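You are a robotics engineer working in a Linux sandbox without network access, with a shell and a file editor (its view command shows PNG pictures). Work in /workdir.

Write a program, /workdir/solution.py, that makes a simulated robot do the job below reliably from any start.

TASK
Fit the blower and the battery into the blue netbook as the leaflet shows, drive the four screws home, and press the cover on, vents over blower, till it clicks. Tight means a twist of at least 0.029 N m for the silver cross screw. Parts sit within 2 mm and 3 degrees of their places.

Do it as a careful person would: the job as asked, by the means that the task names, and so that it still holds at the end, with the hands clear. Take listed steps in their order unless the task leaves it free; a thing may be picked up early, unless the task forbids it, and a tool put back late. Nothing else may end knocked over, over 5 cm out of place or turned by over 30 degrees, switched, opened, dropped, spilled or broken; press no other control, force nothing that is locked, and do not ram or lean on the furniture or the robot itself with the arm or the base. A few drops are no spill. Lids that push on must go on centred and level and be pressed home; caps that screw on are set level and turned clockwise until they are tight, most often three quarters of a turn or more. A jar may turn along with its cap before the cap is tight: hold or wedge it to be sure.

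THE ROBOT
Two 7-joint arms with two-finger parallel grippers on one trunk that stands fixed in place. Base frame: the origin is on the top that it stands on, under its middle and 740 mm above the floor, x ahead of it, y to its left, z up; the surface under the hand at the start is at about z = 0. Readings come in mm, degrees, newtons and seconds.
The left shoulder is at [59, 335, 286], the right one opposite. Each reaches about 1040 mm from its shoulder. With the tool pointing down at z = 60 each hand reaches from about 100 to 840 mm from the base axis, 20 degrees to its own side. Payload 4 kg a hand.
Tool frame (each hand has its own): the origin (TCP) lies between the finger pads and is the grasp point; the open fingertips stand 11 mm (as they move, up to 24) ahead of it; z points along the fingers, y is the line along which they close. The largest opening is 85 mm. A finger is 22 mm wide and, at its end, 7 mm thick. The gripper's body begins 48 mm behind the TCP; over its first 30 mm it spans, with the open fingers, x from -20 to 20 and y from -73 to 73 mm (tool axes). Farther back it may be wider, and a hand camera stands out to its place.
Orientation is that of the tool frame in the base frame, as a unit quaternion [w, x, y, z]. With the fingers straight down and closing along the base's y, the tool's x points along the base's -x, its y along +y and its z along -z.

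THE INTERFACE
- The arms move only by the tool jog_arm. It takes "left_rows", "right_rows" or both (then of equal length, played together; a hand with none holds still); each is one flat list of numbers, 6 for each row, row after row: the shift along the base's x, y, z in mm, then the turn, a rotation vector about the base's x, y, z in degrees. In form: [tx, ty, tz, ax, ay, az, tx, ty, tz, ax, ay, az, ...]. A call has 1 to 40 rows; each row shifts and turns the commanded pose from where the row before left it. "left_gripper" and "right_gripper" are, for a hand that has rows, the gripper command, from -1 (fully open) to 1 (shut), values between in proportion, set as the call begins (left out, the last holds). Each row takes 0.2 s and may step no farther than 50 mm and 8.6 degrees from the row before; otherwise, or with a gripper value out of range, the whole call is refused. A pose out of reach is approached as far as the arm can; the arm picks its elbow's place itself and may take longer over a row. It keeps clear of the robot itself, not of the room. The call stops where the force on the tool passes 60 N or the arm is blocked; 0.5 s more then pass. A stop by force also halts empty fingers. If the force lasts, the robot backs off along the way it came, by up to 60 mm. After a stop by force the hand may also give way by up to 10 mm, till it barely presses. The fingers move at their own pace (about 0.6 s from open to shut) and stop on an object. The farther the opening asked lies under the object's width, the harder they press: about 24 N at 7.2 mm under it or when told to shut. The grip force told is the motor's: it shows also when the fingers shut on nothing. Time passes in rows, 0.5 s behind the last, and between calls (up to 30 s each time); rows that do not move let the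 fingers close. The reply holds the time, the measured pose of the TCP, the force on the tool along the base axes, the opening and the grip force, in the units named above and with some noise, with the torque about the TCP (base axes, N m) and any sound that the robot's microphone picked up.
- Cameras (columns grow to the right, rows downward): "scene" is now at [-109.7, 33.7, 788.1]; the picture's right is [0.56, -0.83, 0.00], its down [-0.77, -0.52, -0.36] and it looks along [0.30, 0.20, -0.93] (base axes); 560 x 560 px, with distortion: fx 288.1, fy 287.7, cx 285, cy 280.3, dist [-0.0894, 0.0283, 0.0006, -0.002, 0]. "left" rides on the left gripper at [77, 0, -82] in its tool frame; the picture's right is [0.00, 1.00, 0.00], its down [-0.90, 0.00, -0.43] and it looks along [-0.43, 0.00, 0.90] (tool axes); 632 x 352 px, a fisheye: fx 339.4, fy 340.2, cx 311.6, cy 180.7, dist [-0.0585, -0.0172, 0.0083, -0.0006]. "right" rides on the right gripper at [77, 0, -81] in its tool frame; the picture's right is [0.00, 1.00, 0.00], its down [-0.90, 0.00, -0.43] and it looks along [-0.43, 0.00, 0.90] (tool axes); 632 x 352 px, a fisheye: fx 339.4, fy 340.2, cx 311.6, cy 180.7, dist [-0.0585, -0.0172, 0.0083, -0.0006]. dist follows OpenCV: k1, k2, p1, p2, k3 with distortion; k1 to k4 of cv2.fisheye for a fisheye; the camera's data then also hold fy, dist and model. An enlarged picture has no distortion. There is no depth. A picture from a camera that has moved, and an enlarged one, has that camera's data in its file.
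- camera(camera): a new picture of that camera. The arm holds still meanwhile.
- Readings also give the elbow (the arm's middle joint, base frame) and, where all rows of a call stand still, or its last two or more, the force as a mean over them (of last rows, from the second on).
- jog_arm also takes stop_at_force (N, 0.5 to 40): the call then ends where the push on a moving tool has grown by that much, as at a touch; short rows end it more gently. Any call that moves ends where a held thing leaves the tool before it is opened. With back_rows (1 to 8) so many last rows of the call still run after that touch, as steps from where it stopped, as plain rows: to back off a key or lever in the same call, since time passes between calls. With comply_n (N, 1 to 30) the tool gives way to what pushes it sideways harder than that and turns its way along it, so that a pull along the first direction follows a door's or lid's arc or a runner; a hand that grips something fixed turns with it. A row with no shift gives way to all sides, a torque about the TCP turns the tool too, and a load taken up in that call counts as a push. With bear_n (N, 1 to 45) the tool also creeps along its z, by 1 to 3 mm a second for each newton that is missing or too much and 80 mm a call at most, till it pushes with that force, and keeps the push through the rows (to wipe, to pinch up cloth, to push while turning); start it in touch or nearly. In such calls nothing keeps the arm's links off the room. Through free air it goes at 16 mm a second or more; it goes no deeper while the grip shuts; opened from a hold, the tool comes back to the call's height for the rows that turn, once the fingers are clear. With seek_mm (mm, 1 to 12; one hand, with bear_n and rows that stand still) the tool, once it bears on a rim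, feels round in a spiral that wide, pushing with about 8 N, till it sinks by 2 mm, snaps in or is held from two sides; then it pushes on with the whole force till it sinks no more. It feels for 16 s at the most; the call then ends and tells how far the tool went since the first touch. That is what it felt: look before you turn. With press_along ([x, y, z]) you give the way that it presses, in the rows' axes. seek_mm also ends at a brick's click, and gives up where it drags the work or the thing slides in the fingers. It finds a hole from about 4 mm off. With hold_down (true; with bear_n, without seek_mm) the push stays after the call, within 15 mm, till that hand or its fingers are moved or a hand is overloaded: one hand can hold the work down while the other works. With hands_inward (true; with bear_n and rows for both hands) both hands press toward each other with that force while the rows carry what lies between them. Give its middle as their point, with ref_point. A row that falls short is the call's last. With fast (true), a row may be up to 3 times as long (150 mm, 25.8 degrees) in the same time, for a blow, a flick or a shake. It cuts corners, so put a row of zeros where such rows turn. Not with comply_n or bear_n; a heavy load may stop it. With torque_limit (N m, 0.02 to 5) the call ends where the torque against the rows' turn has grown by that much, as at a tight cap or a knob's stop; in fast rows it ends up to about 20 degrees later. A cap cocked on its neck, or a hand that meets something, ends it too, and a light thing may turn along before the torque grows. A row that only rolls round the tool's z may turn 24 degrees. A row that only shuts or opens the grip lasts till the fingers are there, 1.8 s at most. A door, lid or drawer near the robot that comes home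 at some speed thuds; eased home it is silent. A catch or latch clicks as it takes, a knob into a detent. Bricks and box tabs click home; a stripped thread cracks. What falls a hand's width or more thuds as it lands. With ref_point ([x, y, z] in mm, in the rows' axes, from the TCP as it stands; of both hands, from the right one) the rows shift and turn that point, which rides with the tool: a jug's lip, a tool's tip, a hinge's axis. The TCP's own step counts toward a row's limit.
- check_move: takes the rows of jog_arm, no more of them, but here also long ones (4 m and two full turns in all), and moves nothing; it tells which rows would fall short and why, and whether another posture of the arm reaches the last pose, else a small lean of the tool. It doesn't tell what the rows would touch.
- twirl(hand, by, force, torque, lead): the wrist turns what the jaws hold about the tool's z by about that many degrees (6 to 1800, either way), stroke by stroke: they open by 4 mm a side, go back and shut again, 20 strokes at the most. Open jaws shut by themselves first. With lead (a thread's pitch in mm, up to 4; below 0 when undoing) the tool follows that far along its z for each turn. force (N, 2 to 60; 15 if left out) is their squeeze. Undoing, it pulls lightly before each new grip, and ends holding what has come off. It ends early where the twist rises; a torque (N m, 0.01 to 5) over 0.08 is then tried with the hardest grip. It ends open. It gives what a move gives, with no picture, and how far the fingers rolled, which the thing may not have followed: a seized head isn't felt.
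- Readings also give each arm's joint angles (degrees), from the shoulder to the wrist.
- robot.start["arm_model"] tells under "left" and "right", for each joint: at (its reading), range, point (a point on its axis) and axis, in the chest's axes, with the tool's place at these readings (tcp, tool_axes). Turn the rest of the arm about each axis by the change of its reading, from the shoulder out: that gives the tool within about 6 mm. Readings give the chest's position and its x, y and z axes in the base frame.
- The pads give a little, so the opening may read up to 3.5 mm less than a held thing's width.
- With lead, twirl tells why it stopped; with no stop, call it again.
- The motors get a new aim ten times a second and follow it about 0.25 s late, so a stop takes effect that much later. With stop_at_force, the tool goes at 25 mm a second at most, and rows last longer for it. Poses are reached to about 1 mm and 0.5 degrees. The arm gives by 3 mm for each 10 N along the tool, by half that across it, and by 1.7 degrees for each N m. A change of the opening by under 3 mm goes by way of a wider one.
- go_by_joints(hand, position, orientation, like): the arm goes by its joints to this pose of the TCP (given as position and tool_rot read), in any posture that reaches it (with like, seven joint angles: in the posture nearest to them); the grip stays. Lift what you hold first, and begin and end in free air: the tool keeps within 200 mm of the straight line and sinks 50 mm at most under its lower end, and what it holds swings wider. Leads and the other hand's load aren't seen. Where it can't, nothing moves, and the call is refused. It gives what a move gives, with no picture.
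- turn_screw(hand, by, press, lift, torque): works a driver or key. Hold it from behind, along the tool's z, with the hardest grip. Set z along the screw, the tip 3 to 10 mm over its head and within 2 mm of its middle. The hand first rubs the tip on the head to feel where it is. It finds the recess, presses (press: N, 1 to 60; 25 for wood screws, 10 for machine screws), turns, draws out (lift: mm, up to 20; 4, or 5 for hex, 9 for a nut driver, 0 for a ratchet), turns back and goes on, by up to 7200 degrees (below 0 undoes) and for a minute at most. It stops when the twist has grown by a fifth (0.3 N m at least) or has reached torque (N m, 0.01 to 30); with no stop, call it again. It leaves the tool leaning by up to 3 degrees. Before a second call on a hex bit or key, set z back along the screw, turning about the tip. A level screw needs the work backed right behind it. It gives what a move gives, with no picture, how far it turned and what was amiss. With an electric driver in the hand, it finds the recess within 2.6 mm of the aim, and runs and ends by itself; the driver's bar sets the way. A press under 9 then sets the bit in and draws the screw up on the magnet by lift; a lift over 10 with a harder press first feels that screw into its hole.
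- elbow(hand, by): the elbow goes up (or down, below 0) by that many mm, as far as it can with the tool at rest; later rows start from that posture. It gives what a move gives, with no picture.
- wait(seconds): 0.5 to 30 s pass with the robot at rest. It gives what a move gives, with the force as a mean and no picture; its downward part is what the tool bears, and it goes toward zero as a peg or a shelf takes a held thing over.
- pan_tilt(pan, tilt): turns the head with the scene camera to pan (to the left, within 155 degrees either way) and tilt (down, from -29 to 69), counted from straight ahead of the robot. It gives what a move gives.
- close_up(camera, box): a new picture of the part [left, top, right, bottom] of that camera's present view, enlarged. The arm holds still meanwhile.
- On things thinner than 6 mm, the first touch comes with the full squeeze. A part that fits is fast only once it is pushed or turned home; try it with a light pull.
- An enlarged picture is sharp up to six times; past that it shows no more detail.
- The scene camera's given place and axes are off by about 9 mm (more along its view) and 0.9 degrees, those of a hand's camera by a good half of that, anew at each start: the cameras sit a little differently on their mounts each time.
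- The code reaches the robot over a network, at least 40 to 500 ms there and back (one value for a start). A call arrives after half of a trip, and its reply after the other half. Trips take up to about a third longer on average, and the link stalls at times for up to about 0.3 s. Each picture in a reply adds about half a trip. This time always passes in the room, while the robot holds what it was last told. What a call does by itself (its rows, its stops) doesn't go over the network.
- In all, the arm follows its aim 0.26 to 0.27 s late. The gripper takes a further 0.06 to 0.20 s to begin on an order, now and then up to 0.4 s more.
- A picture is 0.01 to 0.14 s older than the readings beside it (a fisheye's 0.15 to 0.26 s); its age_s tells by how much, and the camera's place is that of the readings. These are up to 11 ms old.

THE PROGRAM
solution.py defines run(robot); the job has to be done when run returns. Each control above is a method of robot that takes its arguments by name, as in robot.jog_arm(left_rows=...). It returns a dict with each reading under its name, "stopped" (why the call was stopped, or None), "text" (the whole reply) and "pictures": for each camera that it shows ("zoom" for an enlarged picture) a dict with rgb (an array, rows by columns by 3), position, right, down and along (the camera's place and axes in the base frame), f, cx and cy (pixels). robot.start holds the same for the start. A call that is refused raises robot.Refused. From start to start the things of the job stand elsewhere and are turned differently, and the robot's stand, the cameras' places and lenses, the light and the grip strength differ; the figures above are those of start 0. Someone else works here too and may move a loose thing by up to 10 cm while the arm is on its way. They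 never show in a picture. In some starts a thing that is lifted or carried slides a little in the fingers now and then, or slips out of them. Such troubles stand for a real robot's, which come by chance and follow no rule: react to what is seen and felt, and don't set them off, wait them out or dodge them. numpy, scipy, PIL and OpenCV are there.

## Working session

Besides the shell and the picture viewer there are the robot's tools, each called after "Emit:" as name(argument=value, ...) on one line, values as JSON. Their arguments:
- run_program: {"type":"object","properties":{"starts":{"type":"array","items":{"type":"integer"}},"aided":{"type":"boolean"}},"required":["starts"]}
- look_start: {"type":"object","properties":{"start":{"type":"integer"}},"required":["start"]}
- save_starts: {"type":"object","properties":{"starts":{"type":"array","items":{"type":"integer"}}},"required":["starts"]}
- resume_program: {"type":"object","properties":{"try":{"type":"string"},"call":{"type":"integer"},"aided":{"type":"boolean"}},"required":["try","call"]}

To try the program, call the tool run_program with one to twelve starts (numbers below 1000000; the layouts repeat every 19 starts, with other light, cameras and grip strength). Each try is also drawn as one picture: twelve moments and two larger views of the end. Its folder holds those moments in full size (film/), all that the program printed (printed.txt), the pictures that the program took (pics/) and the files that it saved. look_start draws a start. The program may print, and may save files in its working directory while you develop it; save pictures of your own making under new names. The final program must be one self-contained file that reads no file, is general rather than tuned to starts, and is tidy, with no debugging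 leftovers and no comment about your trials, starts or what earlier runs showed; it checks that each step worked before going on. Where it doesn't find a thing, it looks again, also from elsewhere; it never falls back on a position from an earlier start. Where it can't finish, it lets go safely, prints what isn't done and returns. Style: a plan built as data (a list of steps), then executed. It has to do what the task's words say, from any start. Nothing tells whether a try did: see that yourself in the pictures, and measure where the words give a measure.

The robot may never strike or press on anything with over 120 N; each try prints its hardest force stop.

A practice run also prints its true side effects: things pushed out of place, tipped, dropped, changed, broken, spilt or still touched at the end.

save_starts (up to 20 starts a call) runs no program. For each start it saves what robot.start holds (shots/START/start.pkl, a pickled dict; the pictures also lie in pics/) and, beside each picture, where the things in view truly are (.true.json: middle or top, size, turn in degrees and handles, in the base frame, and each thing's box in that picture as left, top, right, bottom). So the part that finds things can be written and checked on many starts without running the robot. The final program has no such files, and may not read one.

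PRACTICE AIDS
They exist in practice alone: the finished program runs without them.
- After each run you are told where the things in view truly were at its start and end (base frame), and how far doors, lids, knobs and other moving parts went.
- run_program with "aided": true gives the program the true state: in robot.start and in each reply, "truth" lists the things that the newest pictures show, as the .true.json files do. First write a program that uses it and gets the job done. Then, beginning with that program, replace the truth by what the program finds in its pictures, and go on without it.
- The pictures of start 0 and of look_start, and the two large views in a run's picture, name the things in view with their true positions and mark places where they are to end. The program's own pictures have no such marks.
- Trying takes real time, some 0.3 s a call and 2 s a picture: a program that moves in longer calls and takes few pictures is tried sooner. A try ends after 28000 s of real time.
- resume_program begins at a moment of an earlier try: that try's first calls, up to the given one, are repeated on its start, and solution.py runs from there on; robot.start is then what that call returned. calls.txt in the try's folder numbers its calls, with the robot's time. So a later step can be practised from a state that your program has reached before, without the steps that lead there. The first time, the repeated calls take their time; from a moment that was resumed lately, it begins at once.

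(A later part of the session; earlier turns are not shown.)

```bash
cd /workdir; cat src/k_plan.py src/j_fitting.py
```

```text
# ---------------------------------------------------------------- the plan

# The first step that isn't done is always the next one, so a mishap leads back to the steps that mend it.
Step = namedtuple("Step", "words done action tries")


def make_plan(fitter):
    def fitted(part):
        return lambda: part.seat is not None

    holes = range(len(HOLES))
    return [
        Step("raise the hand clear and empty it", lambda: not fitter.trouble, fitter.recover, 100),
        Step("look at the table", lambda: fitter.looked, fitter.look_round, 3),
        Step("pick up the fallen screwdriver", lambda: not fitter.driver_fallen(), fitter.retrieve_driver, 20),
        Step("look for a missing screw", fitter.leads_followed, fitter.follow_leads, 30),
        Step("stand stray screws on the table", lambda: not fitter.strays(), fitter.stand_stray, 45),
        Step("bring the netbook within reach", lambda: fitter.reachable, fitter.make_reachable, 3),
        Step("fit the blower", fitted(fitter.blower), partial(fitter.fit_part, fitter.blower), 10),
        Step("fit the battery", fitted(fitter.battery), partial(fitter.fit_part, fitter.battery), 10),
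        Step("find the screws", lambda: fitter.screws or len(fitter.heights) == len(holes), fitter.plan_search, 3),
        *[Step(f"stand a screw in hole {index + 1}", partial(contains, fitter.heights, index),
               partial(fitter.set_screw, index), 12) for index in holes],
        *[Step(f"drive the screw in hole {index + 1} home", partial(contains, fitter.tight, index),
               partial(fitter.drive_screw, index), 16) for index in holes],
        Step("put the screwdriver back", lambda: fitter.driver_stowed, fitter.stow_driver, 5),
        Step("lay the cover on", fitted(fitter.cover), fitter.lay_cover, 8),
        Step("press the cover till it clicks", lambda: fitter.pressed and fitter.clicked(), fitter.press_cover, 4),
        Step("take the hands away", fitter.parked, fitter.park, 4)]


def execute(plan, fitter):
    """Work till every step is done, or till trying leads nowhere. Gives what has last gone wrong in that case."""
    runs, failures_in_a_row, last = Counter(), 0, "a step had no effect"
    while step := next((step for step in plan if not step.done()), None):
        runs[step.words] += 1
        if runs[step.words] > step.tries or failures_in_a_row > 5:
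            return last
        try:
            step.action()
            failures_in_a_row = 0
        except Exception as trouble:
            fitter.trouble = last = f"{step.words}: {trouble}"
            failures_in_a_row += 1
    return None


def run(robot):
    fitter = Fitter(robot)
    plan = make_plan(fitter)
    trouble = execute(plan, fitter)
    if trouble is None:
        print("All steps are done.")
        return
    fitter.give_up()
    print(f"Stopped ({trouble}). Not done: " + "; ".join(step.words for step in plan if not step.done()) + ".")


# ---------------------------------------------------------------- the steps of the job

PRESS, TWIST, HOVER = 6, 0.07, 16
BARE_FLOOR = (((-110, -42), (-108, -78)), ((-75, -10), (-45, -10)), ((75, -10), (45, -10)), ((110, -42), (108, -78)))
COVER_PRESSES = (0, 0, 22), (0, 45, 30), (0, -45, 30), (90, -10, 30), (-90, -10, 30), (0, 0, 40)
Driving = namedtuple("Driving", "stance stroke score")


class Fitter(Handler):
    """Does the steps. `tight` are the holes whose screws are home; `trouble` is what has last gone wrong."""

    def __init__(self, robot):
        super().__init__(robot)
        self.tight, self.trouble, self.reachable, self.pressed = set(), None, False, False

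    # -- making room

    def in_reach(self, shift):
        """Could the hands fit the battery and drive all screws with ease, were the netbook so much farther away?"""
        battery, netbook, hands = self.battery, self.netbook.pose @ flat(0, shift), self.hands.values()
        return (any(self.placing(hand, battery, battery.shape, holds.poses[0], holds.width, netbook @ SEATS["battery"]).score > 20
                    for hand in hands for holds in battery.shape.holds if not holds.spare)
                and all(any(self.driving(hand, netbook @ flat(*hole, HEAD_HOME), inverse(DRIVER_HOLD)).score > -7 for hand in hands)
                        for hole in HOLES))

    def make_reachable(self):
        """Draw a netbook that lies too close to a shoulder a little way off, with the fingertips inside its far wall."""
        shift = next(filter(self.in_reach, (0, 20, 25)), 30)
        if shift:
            self.locate(self.netbook)
            self.poke([self.netbook.pose @ hold((8, 80, 17.5), yaw, 0, 0) for yaw in (0, 180)], self.netbook, 25)
            if self.hand.touch(25, 4, step=3):
                raise Trouble("the fingers don't get into the netbook")
        self.reachable = True
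        if shift:
            away = np.r_[self.netbook.pose[:3, 1], 0, 0, 0]
            self.hand.jog([away * (shift + 11) / 20] * 20, stop_at_force=30)
            self.hand.jog([-2 * away] * 2)
            self.hand.lift(30)
            self.note(self.netbook, self.netbook.pose @ flat(0, shift))
            self.locate(self.netbook)

    def strays(self):
        """The loose screws that have fallen over, are not on the table or can't be gripped; the highest first."""
        return sorted((screw for screw in self.screws if screw.shape.fallen or screw.pose[2, 3] > 3 or screw.missed),
                      key=lambda screw: -screw.pose[2, 3])

    def stand_stray(self):
        """Stand a stray screw on the table."""
        screw, hole = self.strays()[0], self.hole(1, SCREW_SET)
        if screw.missed:
            return self.make_way(screw)
        self.locate_screw(screw)
        if screw not in self.strays() or self.accept(screw):
            return
        places = list(itertools.islice(filter(lambda place: self.best_grasp(screw, hole, were=(SCREW_STANDS, place)),
                                              self.free_places(screw, turns=(0,))), 4))
        if not places:
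            raise OutOfReach("there is no free place for a screw")
        handy = [place for place in places if self.best_grasp(screw, place)]
        if not handy and self.push_out(screw):
            return
        if not handy and not self.best_grasp(screw, None, shifting=True):
            return self.make_way(screw)
        place, *_ = handy or places
        self.pick(screw, place)
        self.set_down(place)

    def accept(self, screw):
        """Count a screw as set if it stands in a hole of the fitted battery. True if it does."""
        for index in range(len(HOLES)) if self.battery.seat is not None and screw.shape is SCREW_STANDS else ():
            if apart(screw.pose, self.hole(index, 0)) < 1.2:
                self.forget(screw)
                self.heights[index] = HEAD_SET
        return screw not in self.screws

    def make_way(self, screw):
        """Take away the part that keeps the fingers from a screw; before the battery, the screws that stand in it."""
        place = screw.pose[:3, 3]
        part = min((self.blower, self.battery, self.cover), key=lambda part: part.body.distance(place))
        if part.body.distance(place) > 25 or place[2] > part.middle[2] - 4 or part is self.battery and self.tight:
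            self.dismiss(screw)
        elif part is self.battery and self.heights:
            self.unset_screw(min(self.heights))
        else:
            self.move_aside(part, self.netbook.pose @ SEATS[part.name])
            screw.missed = False

    def unset_screw(self, index):
        """Twirl a screw out of the hole in which it has been stood, and put it on the table."""
        self.locate(self.netbook)
        place = self.hole(index, SCREW_SET)
        target = self.poke(place @ np.array(holds_all_round(6, 0, 7)), self.battery, 25, opening=15)
        hand = self.hand
        if not hand.touch(20, 4, step=3):
            hand.settle(target, 0.8)
            for _ in range(4):
                hand.fingers(0)
                if "come off" in (hand.command("twirl", hand=hand.side, by=-360, lead=-0.5)["stopped"] or ""):
                    del self.heights[index]
                    self.lift_off(self.note_screw(SCREW_STANDS, place), SCREW_STANDS, inverse(target) @ place)
                    return self.put_away()
        raise Trouble("a screw doesn't come out of its hole")

    # -- the parts

    def bring(self, part):
        """Hold the part over its place, with both it and the netbook measured. Gives the place."""
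        seat = SEATS[part.name]
        self.pick(part, self.netbook.pose @ seat)
        for _ in range(3):
            self.carry(self.netbook.pose @ seat)
            view = self.check_grip()
            if part is self.cover or self.track_netbook(view):
                return self.netbook.pose @ seat
            self.locate(self.netbook)
        raise Trouble(f"the netbook doesn't show under the {part.name}")

    def press(self, force):
        self.hand.jog([[0] * 6] * 5, bear_n=force, press_along=[0, 0, -1])
        self.hand.nudge(self.hand.pose)

    def sits(self, part):
        """Measure whether the part is in its place, and note it."""
        part.seat = None
        view = self.locate(part)
        if part is not self.cover and not self.track_netbook(view):
            self.locate(self.netbook)
        seat = inverse(self.netbook.pose) @ part.pose
        error = inverse(SEATS[part.name]) @ seat
        slack = 4 if part is self.cover and self.clicked() else 1
        if length(error[:2, 3]) < 1.5 * slack and error[2, 3] < 1.3 * slack and length(turn_of(error)) < 2 * slack:
            self.note(part, part.pose, seat)
        return part.seat is not None

    def check_seated(self, part):
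        if not self.sits(part):
            raise Trouble(f"the {part.name} doesn't sit in its place")

    def fit_part(self, part):
        """Put the blower or the battery into its bay."""
        if not self.ease_in(self.bring(part), 10, 3, 1.5, 0.7):
            raise Trouble(f"the {part.name} doesn't go into its bay")
        self.press(8)
        self.release()
        self.check_seated(part)

    # -- setting screws

    def set_screw(self, index):
        """Stand the nearest loose screw in a hole."""
        screw = min(self.screws, key=lambda screw: apart(screw.pose, self.hole(index, 0)))
        self.pick(screw, self.hole(index, SCREW_SET))
        hand = self.hand
        self.carry(self.hole(index, SCREW_SET))
        if not self.track_netbook(hand.look(apply(hand.pose, (0, 0, 40)), 110)):
            self.locate(self.netbook)
            self.carry(self.hole(index, SCREW_SET))
        beside = flat(*3.7 * hand.pose[:2, 1]) @ self.hole(index, TAB_TOP)
        self.shift_held((0, 0, -self.feel(beside, 6, 2, below=5)))
        hand.lift(2)
        head = apply(self.held_pose, (0, 0, SCREW.level))
        seen = screw_heads([hand.look(head, 14, at_load=True)], head, 4, self.held_pose[2, 3])
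        if seen and seen[0].ring > 0.6:
            self.shift_held((seen[0].pose - self.held_pose)[:3, 3])
        if not self.ease_in(self.hole(index, SCREW_SET), 5.2, 2, 1.5, 0.8):
            raise Trouble("the screw doesn't find its hole")
        self.release()
        self.forget(screw)
        self.heights[index] = HEAD_SET
        self.check_hole(index)

    def check_hole(self, index):
        """See that a screw stands in this hole."""
        for last_try in (False, True):
            head = self.hole(index, self.heights[index])
            self.face(head[:3, 3], 170, 12 * last_try)
            seen = screw_heads([self.hand.look(head[:3, 3], 17)], head[:3, 3], 5, head[2, 3] - SCREW.level)
            if seen and seen[0].ring > 0.68 and seen[0].cross > 0.15 and apart(seen[0].pose, head) < 1.5 + last_try:
                return
            if not last_try:
                self.locate(self.netbook)
        del self.heights[index]
        self.suspect(head)
        raise Trouble("the screw doesn't stand in its hole")

    # -- driving screws

    def driver_fallen(self):
        """Does the driver lie somewhere, or lean in its foot?"""
        return self.driver.shape.fallen or self.driver_stowed and tilt_of(self.driver_seat) > 1

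    def retrieve_driver(self):
        self.sight(self.driver)
        if not self.best_grasp(self.driver, None, shifting=True) and self.push_out(self.driver):
            return
        self.pick(self.driver, flat(*self.foot.pose[:2, 3], DRIVER_REST), shifting=self.driver_stowed)
        self.stow_driver()

    def driving(self, hand, tip, grip):
        """The stance at the start of each stroke, and its length. The driver leans a little where the arm needs that."""
        best = Driving(None, 0, UNFIT / 2)
        for cost, lean, stroke in sorted((4 * lean + 12 * (stroke < 180), lean, stroke)
                                         for lean in range(0, 9, 2) for stroke in (180, 90)):
            if best.score > 28 - cost:
                break
            options = itertools.product(range(0, 360, 30 if lean else 360), range(0, 360, 15))
            stance = hand.stance([tip @ flat(yaw=way) @ frame(turn=(lean, 0, 0)) @ flat(yaw=yaw) @ inverse(grip)
                                  for way, yaw in options], FLATS, cost, rise=20, stroke=stroke, spindle=grip)
            best = max(best, Driving(stance, stroke, stance.score), key=lambda driving: driving.score)
        return best

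    def driver_askew(self):
        """Has the driver slid or swung so far in the fingers that it needs a new grip?"""
        grip = DRIVER_HOLD @ self.held.grip
        return tilt_of(grip) > 7 or length(apply(grip, DRIVER_HOLD[:3, 3]) - DRIVER_HOLD[:3, 3]) > 9

    def take_driver(self, index):
        """Have the driver, well gripped, in a hand that can drive this screw."""
        home, tip = flat(*self.foot.pose[:2, 3], DRIVER_REST), self.hole(index, HEAD_HOME)
        scores = {hand: self.driving(hand, tip, inverse(DRIVER_HOLD)).score + 12 * bool(len(hand.load))
                  for hand in self.hands.values() if self.best_grasp(self.driver, home, hands=[hand], were=(DRIVER_STANDS, home))}
        hand = max(scores, key=scores.get, default=None)
        if hand is None or scores[hand] < UNFIT / 4:
            raise OutOfReach("no hand can reach both the screwdriver and the screw")
        if self.held and (hand is not self.hand or self.driver_askew()
                          or self.driving(hand, tip, self.held.grip).stance is None):
            self.stow_driver()
        if not self.held:
            self.pick(self.driver, home, hands=[hand])

    def gauge_driver(self, index, axis):
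        """Find the driver's tip: by a picture, and by a touch on the netbook's floor beside the screw."""
        hand = self.hand
        floors = [flat(*apply(self.netbook.pose, (*spot, FLOOR))) @ axis for spot in BARE_FLOOR[index]]
        postures, spare = hand.linkage.solve(np.array(floors) @ inverse(self.held.grip), hand.posture[2])
        floor = floors[np.argmax(np.minimum(spare, 12) + np.minimum(hand.clearance(postures, FLATS), 15))]
        hand.lift(max(12, 44 - self.held_pose[2, 3]))
        self.hold_at(flat(z=34) @ floor, 2)
        self.check_driver()
        self.hold_at(flat(z=34) @ floor, 1)
        hand.touch(24, 2, step=2)
        hand.lift(3)
        if hand.touch(self.held_pose[2, 3] - FLOOR + 8, 2, step=0.6):
            self.shift_held((0, 0, FLOOR - self.held_pose[2, 3]))
        hand.lift(32)
        if not self.check_driver():
            raise Trouble("the screwdriver doesn't show in the fingers")

    def aim_at_screw(self, head):
        """From one picture: how the driver sits in the fingers, and where the screw's head is now.

        None if the driver has slid.
        """
        before, view = self.held_pose, self.check_driver(3)
        if view is None or apart(before, self.held_pose) > 2.5:
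            return None
        seen = screw_heads([view], head, 4, head[2] - SCREW.level)
        if not seen or seen[0].ring < 0.55:
            raise Trouble("the screw is not under the screwdriver")
        return np.r_[seen[0].pose[:2, 3], head[2]]

    def drive_screw(self, index):
        """Turn the screw in, stroke by stroke, till it is down and has stopped two strokes by its twist.

        When a stroke ends at a height that doesn't fit, the driver may have slid and is gauged anew.
        """
        if not self.held:
            self.check_hole(index)
        self.take_driver(index)
        hand = self.hand
        for _ in range(2):
            stance, stroke, _ = self.driving(hand, self.hole(index, HEAD_HOME), self.held.grip)
            if stance is None:
                raise Trouble("the screw can't be reached as the screwdriver is held")
            hand.approach(stance, 22)
            if self.track_netbook(hand.look(apply(hand.pose, (0, 0, 70)), 110)):
                break
            self.locate(self.netbook)
        axis = frame(turn=turn_of(stance.pose @ self.held.grip))
        head, stops, gauged = self.hole(index, self.heights[index])[:3, 3], 0, False
        for _ in range(4500 // stroke):
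            fresh = not gauged
            if fresh:
                self.gauge_driver(index, axis)
            if self.driver_askew():
                raise Trouble("the screwdriver has slid in the fingers")
            hover = flat(*head) @ axis @ flat(z=HOVER) @ inverse(self.held.grip)
            if abs(hand.posture[2]) > 30:
                hand.approach(Stance(hover, stance.posture, 0), 15)
            hand.settle(hover, 3)
            aim = self.aim_at_screw(head)
            gauged = aim is not None
            if gauged:
                head = aim
                top, tight = self.stroke(flat(*head) @ axis, stroke)
                gauged = -1.2 < top - head[2] < 0.9 and (top < HEAD_HOME + 1.2 or not tight)
                if gauged or fresh:
                    self.heights[index] = head[2] = np.clip(top, HEAD_HOME, HEAD_SET)
                stops = stops + 1 if tight and gauged else 0
            if stops == 2:
                self.tight.add(index)
                return hand.lift(12)
            hand.roll((yaw_of(inverse(self.held_pose) @ axis) + 90) % 360 - 90, self.held_pose)
        raise Trouble("the screw doesn't get tight")

    def stroke(self, head, angle):
        """Set the bit on the head, turn it and lift it. Gives the head's height, and whether the twist rose."""
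        hand = self.hand
        hand.settle(head @ flat(z=2.5) @ inverse(self.held.grip), 1)
        reply = hand.roll(-angle, self.held_pose, [[0] * 6] * 3, bear_n=PRESS, torque_limit=TWIST, comply_n=2)
        top = self.held_pose[2, 3] + RECESS
        if top < HEAD_HOME + 1.2 or reply["stopped"]:
            self.draw_out()
        hand.nudge(flat(*(max(top, head[2, 3]) + HOVER - self.held_pose[2, 3]) * head[:3, 2]) @ hand.pose)
        return top, "torque" in (reply["stopped"] or "")

    def draw_out(self):
        """Take the twist off the bit and lift it out of the head, so that the netbook doesn't come along."""
        up = [*self.held_pose[:3, 2], 0, 0, 0]
        for back in (2, 2, -2, 4):
            self.hand.roll(back, self.held_pose, [up])
            if not self.hand.jog([up] * 7, stop_at_force=4)["stopped"]:
                return

    # -- the cover

    def clicked(self):
        """Has the cover been heard to snap on, and not to pop off since?"""
        return self.link.heard.rfind("snap") > self.link.heard.rfind("pop")

    def take_cover_off(self):
        self.move_aside(self.cover, self.netbook.pose @ SEATS["cover"])

    def lay_cover(self):
        """Lay the cover on the netbook and press it down while it is held."""
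        if self.netbook.body.distance(self.cover.shape.balls(self.cover.pose)[:, :3] * (1, 1, 0.3)).min() < 0:
            if self.sits(self.cover):
                return
            self.take_cover_off()
        self.check_seated(self.blower)
        self.link.heard = ""
        if not self.ease_in(self.bring(self.cover), 12, 3, 3.5, 1) and not self.clicked():
            raise Trouble("the cover doesn't go down")
        for force in (8, 14, 22):
            if not self.clicked():
                self.press(force)
        self.release()
        self.check_seated(self.cover)

    def press_cover(self):
        """Press the cover home in its middle, and round about till it has clicked for good; or else take it off again."""
        for *spot, force in COVER_PRESSES:
            with contextlib.suppress(OutOfReach):
                self.poke([self.cover.pose @ hold((*spot, 6), yaw, lean, 0) for yaw in range(0, 360, 30) for lean in (0, 10)],
                          self.cover, 15)
                self.hand.touch(22, 4)
                self.press(force)
                self.hand.lift(30)
                self.pressed = self.clicked()
                if self.pressed:
                    return
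        self.take_cover_off()

    # -- when a step has gone wrong

    def recover(self):
        """Take stock of what the hand holds, raise it clear and empty it."""
        had_driver = self.holds(self.driver)
        if self.held and not len(self.hand.load):
            self.note_slip()
        if self.holds(self.cover) and self.clicked():
            self.release()
        if self.hand and self.hand.pose[2, 3] < 160:
            with contextlib.suppress(Stuck):
                if not self.held:
                    self.hand.fingers(min(self.hand.opening + 9, 85))
                self.hand.lift(35)
        if self.held:
            self.put_away()
        elif had_driver and self.driver_stowed:
            self.check_foot(doubtful=True)
        self.trouble = None

    def give_up(self):
        """Put down what is held, if need be just anywhere, and take the hands away."""
        with contextlib.suppress(Trouble):
            self.recover()
        with contextlib.suppress(Trouble):
            if self.held and len(self.hand.load):
                self.set_down(self.free_place(self.held.thing, lambda place: self.stance_for(place).score > -20))
        with contextlib.suppress(Trouble):
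            self.park()
```

```bash
cd /workdir; cat src/i_handling.py
```

```text
# ---------------------------------------------------------------- picking up and putting down

# `after` is the shape in which the thing is put down, and the tool's pose in that.
Grasp = namedtuple("Grasp", "hand hold width posture after score")
Held = namedtuple("Held", "thing grip")
SPIRAL = [(0, 0)] + [(radius * np.cos(angle), radius * np.sin(angle)) for radius, count in ((1, 6), (2, 10))
                     for angle in np.arange(count) * 2 * np.pi / count]


class Handler(Bench):
    """Moves things about.

    `held` is the thing in the working hand with its pose in the tool's axes; `misses` are tool poses that got no grip.
    """

    def __init__(self, robot):
        super().__init__(robot)
        self.held, self.misses = None, []

    # -- choosing grips and places

    def near(self, thing, pose):
        """What the fingers' ends may come close to when they hold the thing at this pose."""
        known = [other.name for other in self.resting_things()]
        return ["table", thing.name] + [name for name, blocks in self.room.items() if any(
            block.distance(pose[:3, 3]) < (15 if name in known else 4) for block in blocks)]

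    def snags(self, thing, tools, opening):
        """A cost for each tool pose: for misses, and for how deep the fingers would be in other things as they shut."""
        ends = finger_points(opening, 6 if thing.name in SEATS else 2)
        points = np.array([apply(tool, ends) for tool in tools])
        depths = np.maximum(self.relief(points, [thing]) - points[..., 2], 0).max(1)
        missed = sum(np.abs((tools - miss) / (0.15, 0.15, 0.15, 3)).max((1, 2)) < 1 for miss in self.misses)
        slanting = 200 * np.abs(tools[:, 2, 1]) * (thing.shape is DRIVER_STANDS)
        return 3 * depths + 15 * missed + slanting - UNFIT * (depths > 2.5) * (thing in self.screws)

    def placing(self, hand, thing, shape, hold, width, goal, near=None):
        """The stance in which the hand has the thing at the goal. A round thing may be turned."""
        yaws = np.arange(-180, 180, 15) if shape.model.round else np.zeros(1)
        return hand.stance([goal @ flat(yaw=yaw) @ hold for yaw in yaws], width + 8, 0.03 * np.abs(yaws),
                           touching=self.near(thing, goal), rise=shape.rise, near=near)

    def best_grasp(self, thing, goal, shifting=False, hands=None, were=None):
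        """The best way to take the thing so that the same hand can put it at `goal` (if one is given), or None.

        `were` is a shape and a pose to suppose for it.
        """
        shape, pose = were or (thing.shape, thing.pose)
        best, most = None, UNFIT / 2
        for hand in sorted(hands or self.hands.values(), key=lambda hand: hand is not self.hand):
            for holds in shape.holds:
                cost = holds.cost + 6 * (hand is not self.hand) + 4 * (not hand.calibrated)
                if most > 28 - cost or not holds.serve(shifting):
                    continue
                tools, opening = pose @ np.array(holds.poses), holds.width + shape.room
                start = hand.stance(tools, opening, self.snags(thing, tools, opening),
                                    touching=self.near(thing, pose), rise=shape.rise)
                score, hold = start.score - cost, inverse(pose) @ start.pose
                after = holds.turned or (shape, hold)
                if score > most and goal is not None:
                    end = self.placing(hand, thing, *after, holds.width, goal, start.posture)
                    score = min(score, end.score - cost - self.snags(thing, start.pose[None], opening)[0])
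                if score > most:
                    best, most = Grasp(hand, hold, holds.width, start.posture, after, score), score
        return best

    def free_places(self, thing, turns=(0, 45, -45, 90, -90, 135, -135, 180)):
        """Places to put the thing down: the stand that it came from, then bare spots of the table nearby."""
        if thing.base and thing.home is not None:
            yield thing.home
        spots = corners(range(40, 480, 20), range(-400, 800, 20), (10,))
        gaps = [block.distance(spots) for name, blocks in self.room.items()
                if name not in ("table", thing.name) for block in blocks]
        gaps += [length(spots[:, :2] - hand.linkage.shoulder[:2]) - 180 for hand in self.hands.values()]
        lack = np.maximum(thing.model.radius + 30 - np.min(gaps, 0), 0)
        too_near = np.maximum(140 - np.min([*gaps[-2:], length(spots) - 100], 0), 0)
        pose, tried = self.held_pose if self.held else thing.pose, []
        for spot in spots[np.argsort(20 * lack + 2 * too_near + length(spots - pose[:3, 3]))]:
            if len(tried) < 12 and all(length(spot - other) > 70 for other in tried):
                tried.append(spot)
                for turn in (0,) if thing.shape is SCREW_STANDS else turns:
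                    yield flat(*spot[:2], 0, yaw_of(pose) + turn)

    def free_place(self, thing, suits):
        for place in filter(suits, self.free_places(thing)):
            return place
        raise OutOfReach(f"there is no place to which the {thing.name} can be brought")

    # -- pushing

    def poke(self, tools, thing, rise, costs=0.0, opening=0, way=np.zeros(3)):
        """Bring a hand `rise` over the best of these tool poses at the thing, and give that pose.

        From there the hand can go on by `way`.
        """
        stances, touching = {}, self.near(thing, thing.pose) + self.near(thing, flat(*way) @ thing.pose)
        for hand in self.hands.values():
            later = np.min([[stance.score for stance in hand.stances(flat(*shift) @ tools, opening, touching=touching)]
                            for shift in np.linspace(way, 0, int(length(way) / 50) + 1, endpoint=False)], 0)
            stances[hand] = hand.stance(tools, opening, costs + 15 * (hand is not self.hand) + np.maximum(-later, 0),
                                        touching=touching, rise=rise)
        hand = max(stances, key=lambda hand: stances[hand].score)
        if stances[hand].score < UNFIT / 2:
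            raise OutOfReach(f"the {thing.name} is out of reach")
        self.use(hand)
        hand.fingers(opening)
        hand.approach(stances[hand], rise)
        hand.settle(flat(z=rise) @ stances[hand].pose)
        return stances[hand].pose

    def ways_out(self, thing):
        """Level shifts along which the thing could slide to where it has more room; the best first."""
        reach, middle, balls = 210 + int(thing.model.radius), thing.pose[:3, 3], thing.shape.balls(thing.pose)
        grid = corners(*[range(-reach, reach + 1)] * 2, (0,)) + middle
        level = np.abs(self.relief(grid, [thing]) + 0.5 - middle[2]) < 2.8
        for name in self.room.keys() - {"table", *[other.name for other in self.resting_things()]}:
            for block in self.room[name]:
                level &= block.distance(grid + (0, 0, 10)) > 0
        room = cv2.distanceTransform(np.uint8(level).reshape(2 * reach + 1, -1), cv2.DIST_L2, 5)
        shifts = np.array([[apply(flat(yaw=yaw_of(self.netbook.pose) + yaw), (far, 0, 0)) for far in range(0, 200, 2)]
                           for yaw in np.arange(0, 360, 7.5)])
        cells = np.round(shifts[..., None, :] + balls[:, :3] - middle + reach).astype(int)
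        gaps = (room[cells[..., 0], cells[..., 1]] - balls[:, 3]).min(-1)
        passable = np.minimum.accumulate(gaps, 1) > np.clip(gaps[0, 0], -1.5, 0) - 1.2
        gains = (passable & (gaps > 8.5)) * (np.minimum(gaps, 15 + thing.model.radius / 3) - gaps[0, 0] - 0.02 * length(shifts))
        return [shifts[i, gains[i].argmax()] for i in np.argsort(-gains.max(1)) if gains[i].max() > 1]

    def push_starts(self, thing, way):
        """Tool poses, each with its cost, from which the fingers can follow the way, low enough to take the thing along.

        They start behind the thing where there is room, and else on top of it.
        """
        at, opening, poses, costs = thing.shape.pushers
        start = flat(*apply(thing.pose, at), np.degrees(np.arctan2(way[1], way[0])))
        stations = np.r_[-15:5:2, np.linspace(5, length(way), 4)]
        tools = np.array([start @ flat(station) @ poses for station in stations])
        points = finger_points(opening) @ tools[..., :3, :3].swapaxes(-1, -2) + tools[..., None, :3, 3]
        past_others = np.maximum.accumulate((self.relief(points, [thing]) - points[..., 2]).max(-1)[::-1])[::-1]
        past_thing = 0
        for *middle, height, radius in thing.shape.balls(thing.pose):
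            bulge = np.sqrt(np.maximum(radius ** 2 - length(points[..., :2] - middle) ** 2, 0))
            past_thing = np.maximum(past_thing, ((bulge > 0) * (height + bulge - points[..., 2])).max(-1))
        heights, crest = np.maximum(past_others, past_thing), past_thing.max(0)
        costs = (costs - 6 * (crest - heights) + 5 * (crest.max() - crest) - 0.3 * stations[:, None]
                 - UNFIT * ((past_others > crest - 1) | (stations[:, None] > 0)))
        tools[..., 2, 3] += heights
        best = np.argsort(costs, None)[:120]
        return tools.reshape(-1, 4, 4)[best], costs.ravel()[best]

    def push_out(self, thing):
        """Push a thing that has been dropped in a cramped place a little toward open ground. False if it can't be."""
        for way in self.ways_out(thing)[:4] if thing.shape.pushers and thing.pushes < 12 else ():
            way *= min(1, 3 * thing.model.radius / length(way))
            tools, costs = self.push_starts(thing, way)
            with contextlib.suppress(OutOfReach):
                self.poke(tools, thing, 20, costs, thing.shape.pushers.opening, way)
                hand, thing.pushes = self.hand, thing.pushes + 1
                hand.touch(24, 2, step=0.6)
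                way = way + unit(way) * 8
                count = min(40, int(length(way) / 1.5))
                hand.jog([np.r_[way / count, 0, 0, 0]] * count, bear_n=2, press_along=[0, 0, -1], stop_at_force=6)
                hand.lift(25)
                self.note(thing, flat(*0.45 * way) @ thing.pose)
                return True
        return False

    # -- picking up

    def confirm(self, thing, earlier):
        """With the fingers just over the thing: is it still there? If so, measure it in both pictures."""
        if thing in self.screws:
            return screw_shows(self.hand.look(thing.middle, 12), thing.pose)
        target = self.foot if thing is self.driver else thing
        view = self.hand.look(target.middle, target.model.radius + 10)
        fit = fit_lying(target.model, [earlier, view], target.pose, 2)
        if measure(target.model, [view], fit.pose, 1, np.zeros(6)).score < 0.4:
            return False
        self.note(target, fit.pose)
        return True

    def lower_fingers(self, thing, target):
        """Lower the open fingers round a thing; round a fallen one till they meet what it lies on. False if they snag."""
        hand, shape = self.hand, thing.shape
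        hand.settle(flat(z=shape.rise) @ target, 1.2)
        met = hand.touch(shape.rise - 5, 4, step=3)
        short = (hand.pose - target)[2, 3]
        if shape.fallen:
            hand.settle(flat(z=max(short, 2) + 2 * met) @ target, 0.8)
            hand.touch(14, 1.5, step=0.5)
            return (hand.pose - target)[2, 3] < 3.5 or thing is self.driver or self.netbook.body.distance(thing.middle) > 0
        if not met or short < 4:
            hand.settle(flat(z=met * max(short + 0.7, 0)) @ target, 0.8)
        return not met or short < 4

    def regrip_flats(self):
        """While the fingers are on the edges of the driver's eight-sided handle, turn them toward its flats."""
        hand, way = self.hand, -np.sign(self.hand.posture[6]) * self.hand.linkage.signs[6]
        for _ in range(3):
            before = hand.opening
            if before < FLATS + 0.5:
                return
            hand.fingers(FLATS + DRIVER_STANDS.room)
            hand.settle(hand.pose @ flat(yaw=way * (22.5 - np.degrees(np.arccos(min(before / EDGES, 1))))))
            hand.fingers(0)
            way *= -1 if hand.opening > before + 0.3 else 1

    def comes_loose(self, thing):
        """A light pull tells whether the fingers have caught more than the thing. The first may only ease a strain."""
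        pulls = (self.hand.jog([[0, 0, 1.5, 0, 0, 0]] * 4, stop_at_force=thing.weight + 3) for _ in range(2))
        return thing.shape is DRIVER_STANDS or not all(pull["stopped"] for pull in pulls)

    def take(self, thing, grasp, view):
        """Grip the thing and lift it. False if that didn't work."""
        hand, shape = grasp.hand, thing.shape
        self.use(hand)
        hand.fingers(grasp.width + shape.room)
        hand.approach(Stance(thing.pose @ grasp.hold, grasp.posture, 0), shape.rise)
        if not (shape.fallen or self.confirm(thing, view)):
            return False
        target = thing.pose @ grasp.hold
        if self.lower_fingers(thing, target):
            hand.fingers(0)
            if shape is DRIVER_STANDS:
                self.regrip_flats()
            grip = inverse(grasp.after[1]) if shape.fallen else inverse(hand.pose) @ thing.pose
            width, slack = (8, 5.5) if shape is grasp.after[0] is SCREW_LIES else (grasp.width, 3.4 if shape.fallen else 2)
            if abs(hand.opening - width) < slack and self.comes_loose(thing):
                self.lift_off(thing, grasp.after[0], grip)
                return True
            hand.fingers(grasp.width + shape.room)
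        self.misses.append(target)
        hand.lift(shape.rise)
        return False

    def lift_off(self, thing, shape, grip):
        self.vacate(thing)
        if thing.home is None:
            thing.home = thing.pose
        thing.shape, thing.seat = shape, None
        self.driver_stowed &= thing is not self.driver
        grip[1, 3] *= not thing.model.round
        self.hold(thing, grip)
        self.hand.lift(shape.rise)

    def screw_in_the_way(self, part, view, goal, shifting):
        """A screw that stands on the blower or the battery, or so near that the part can't be gripped."""
        if part not in (self.blower, self.battery):
            return None
        for base, reach in ((0, 20), (part.middle[2], 0)):
            for head in filter(is_screw, screw_heads([view], part.middle, part.model.radius + reach, base, 12)):
                pose = self.resting(view, head.pose, SCREW.level)
                if abs(pose[2, 3] - base) < 4 and self.may_be_screw(pose):
                    self.note_screw(SCREW_STANDS, pose)
        screw = min(self.screws, key=lambda screw: part.body.distance(screw.pose[:3, 3]), default=None)
        gap = part.body.distance(screw.pose[:3, 3]) if screw else np.inf
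        on_top = gap < 2 and screw.pose[2, 3] > part.pose[2, 3] + 4
        return screw if on_top or gap < 40 and not self.best_grasp(part, goal, shifting) else None

    def sight(self, thing):
        if thing in self.screws:
            return self.locate_screw(thing)
        return self.check_foot() if thing.shape is DRIVER_STANDS else self.locate(thing)

    def pick(self, thing, goal, shifting=False, hands=None):
        """Take the thing with a hand that can bring it to the goal. If none can, it is first put somewhere else."""
        for attempt in range(5):
            shape, grasp = thing.shape, self.best_grasp(thing, goal, shifting, hands)
            chosen = grasp.hand if grasp else self.hand
            self.use(chosen)
            view = self.sight(thing)
            if thing.shape is not shape:
                raise Trouble(f"the {thing.name} doesn't rest as it seemed to")
            screw = self.screw_in_the_way(thing, view, goal, shifting)
            grasp = self.best_grasp(thing, goal, shifting, hands)
            if screw:
                self.move_aside(screw, self.hole(1, SCREW_SET))
            elif grasp is None and (shifting or shape is DRIVER_STANDS):
                raise OutOfReach(f"the {thing.name} is out of reach")
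            elif grasp is None:
                self.move_aside(thing, goal)
            elif grasp.hand in (chosen, self.hand) and self.take(thing, grasp, view):
                return
            elif attempt == 2 and shape.fallen:
                self.push_out(thing)
        thing.missed = True
        raise Trouble(f"the {thing.name} could not be gripped")

    # -- holding

    def hold(self, thing, grip):
        self.held, self.hand.load = Held(thing, grip), thing.shape.balls(grip)

    @property
    def held_pose(self):
        return self.hand.pose @ self.held.grip

    def holds(self, thing):
        return self.held is not None and self.held.thing is thing

    def shift_held(self, shift):
        """The held thing has turned out to be this far from where it was thought to be."""
        self.hold(self.held.thing, inverse(self.hand.pose) @ flat(*shift) @ self.held_pose)

    def stance_for(self, goal):
        thing, grip = self.held
        return self.placing(self.hand, thing, thing.shape, inverse(grip), self.hand.opening, goal)

    def carry(self, goal):
        """Bring the held thing over the goal."""
        stance = self.stance_for(goal)
        if stance.posture is None:
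            raise Trouble(f"the {self.held.thing.name} can't be brought to its place as it is held")
        self.hand.approach(stance, self.held.thing.shape.rise)

    def check_grip(self):
        """Measure how a flat part sits in the fingers. Gives the picture with the part marked as hidden."""
        hand, part = self.hand, self.held.thing
        view = hand.look(apply(hand.pose, (part.model.radius / 3, 0, 30)), 150, at_load=True)
        pivot = hand.pose @ flat(z=fingertips(hand.opening) - 4)
        sag, droops = (3, (0, -3, 3)) if part is self.cover else (0.7, (0,))
        starts = [(pivot @ frame((slide, 0, 0), (droop, 0, 0)) @ inverse(pivot) @ self.held_pose, reach)
                  for droop in droops for slide, reach in ((0, 2.5), (0, 7), (-4.5, 2.5), (4.5, 2.5))]
        fit = max((measure(part.model, [view], start, reach, (3, 0.3, 1.5, sag, 3, 0.7), pivot) for start, reach in starts),
                  key=lambda fit: fit.score)
        if fit.score > 0.5:
            self.hold(part, inverse(hand.pose) @ fit.pose)
        view.hide(part.shape.blocks(self.held_pose)[0].corners())
        return view

    def check_driver(self, reach=8):
        """Measure how the driver sits in the fingers. Gives the picture, or None if the driver doesn't show."""
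        hand, pivot = self.hand, self.hand.pose @ flat(z=8)
        if tilt_of(self.held.grip @ DOWN) < 25:
            view = hand.look(apply(self.held_pose, (0, 0, 12)), 21 + reach, at_load=True)
            fit = measure(DRIVER, [view], self.held_pose, reach, (0, 0.3, 0, 0.3, 4, 0), pivot)
            fit = fit._replace(pose=driver_by_its_collar(view, hand.pose, fit.pose))
        else:
            view = hand.look(apply(self.held_pose, (0, 0, 30)), 50, at_load=True)
            fit = max((measure(LYING_DRIVER, [view], swung(self.held_pose, pivot, swing) @ inverse(DRIVER_LAID), 4,
                               (1, 0.5, 1, 0.5, 4, 0.5), pivot) for swing in range(-16, 17, 4)), key=lambda fit: fit.score)
            fit = fit._replace(pose=fit.pose @ DRIVER_LAID)
        if fit.score < 0.5:
            return None
        self.hold(self.driver, inverse(hand.pose) @ fit.pose)
        return view

    # -- putting down

    def hold_at(self, pose, within=0.6):
        """Move the held thing to a pose close by. A round thing stays turned as it is."""
        if self.held.thing.model.round:
            pose = pose @ flat(yaw=yaw_of(inverse(pose) @ self.held_pose))
        self.hand.settle(pose @ inverse(self.held.grip), within)

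    def feel(self, goal, above, force, below=3):
        """Lower the held thing from `above` over the goal till it meets something. Gives the height that is left."""
        self.hold_at(flat(z=above) @ goal)
        self.hand.touch(above + below, force, step=0.6)
        return (self.held_pose - goal)[2, 3]

    def ease_in(self, goal, above, force, slack, step):
        """Lower the held thing into its seat, trying round about if it rides up. True once it is down."""
        for dx, dy in np.multiply(SPIRAL, step):
            left = self.feel(flat(dx, dy) @ goal, above, force)
            if left < slack:
                return True
            self.hand.lift(2)
            above = left + 2
        return False

    def release(self):
        thing, pose = self.held.thing, self.held_pose
        self.held = None
        self.note(thing, pose)
        self.hand.fingers(self.hand.opening + 9)
        self.hand.lift(thing.shape.rise)

    def set_down(self, place):
        thing = self.held.thing
        self.carry(place)
        if thing.name in SEATS:
            self.check_grip()
        self.feel(place, 8, 1.5, below=8)
        self.release()
        self.note(thing, flat(*thing.pose[:2, 3], place[2, 3], yaw_of(thing.pose)))

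    def move_aside(self, thing, goal):
        """Put the thing on a free place from which it can be brought to `goal`."""
        def suits(place):
            grasp = apart(place, thing.pose) > 25 and self.best_grasp(thing, place, shifting=True)
            return grasp and self.best_grasp(thing, goal, were=(grasp.after[0], place))

        if not self.best_grasp(thing, None, shifting=True):
            raise OutOfReach(f"the {thing.name} is out of reach")
        place = self.free_place(thing, suits)
        self.pick(thing, place, shifting=True)
        self.set_down(place)

    def stow_driver(self):
        """Stand the held driver in its foot. The hand feels for the hole, and gives way if the collar sticks."""
        for slack in (4, 7, 11):
            self.locate(self.foot)
            goal = flat(*self.foot.pose[:2, 3], DRIVER_REST)
            self.carry(goal)
            self.check_driver()
            self.feel(goal, 42, 3)
            for least, manner in ((11, {"seek_mm": 4}), (11, {"seek_mm": 2}), (4, {"comply_n": 1})):
                if (self.held_pose - goal)[2, 3] > least:
                    self.hand.jog([[0] * 6] * 5, bear_n=5, press_along=[0, 0, -1], **manner)
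            if (self.held_pose - goal)[2, 3] < slack:
                self.driver_seat, self.driver_stowed = flat(0, 0, DRIVER_REST, yaw_of(self.held_pose)), True
                self.release()
                self.check_foot()
                return
            self.hand.lift(45)
        raise Trouble("the screwdriver doesn't go into its foot")

    def put_away(self):
        """Put down what is held: the driver into its foot, if it can, and anything else on a free place."""
        if self.held.thing.shape is DRIVER_STANDS:
            self.stow_driver()
        else:
            self.set_down(self.free_place(self.held.thing, lambda place: self.stance_for(place).score > 0))

    def note_slip(self):
        """The held thing has left the fingers, about where they are now. The driver may have dropped into its foot."""
        thing, pose = self.held.thing, self.held_pose
        self.held = None
        if thing in self.screws:
            self.forget(thing)
            self.suspect(pose)
        elif thing.shape is DRIVER_STANDS and apart(pose, self.foot.pose) < 25:
            self.driver_stowed = True
            self.note(self.foot, self.foot.pose)
        elif thing is self.driver:
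            self.lose_driver(pose)
        else:
            self.note(thing, flat(*pose[:2, 3], self.relief(pose[:3, 3]), yaw_of(pose)))
```

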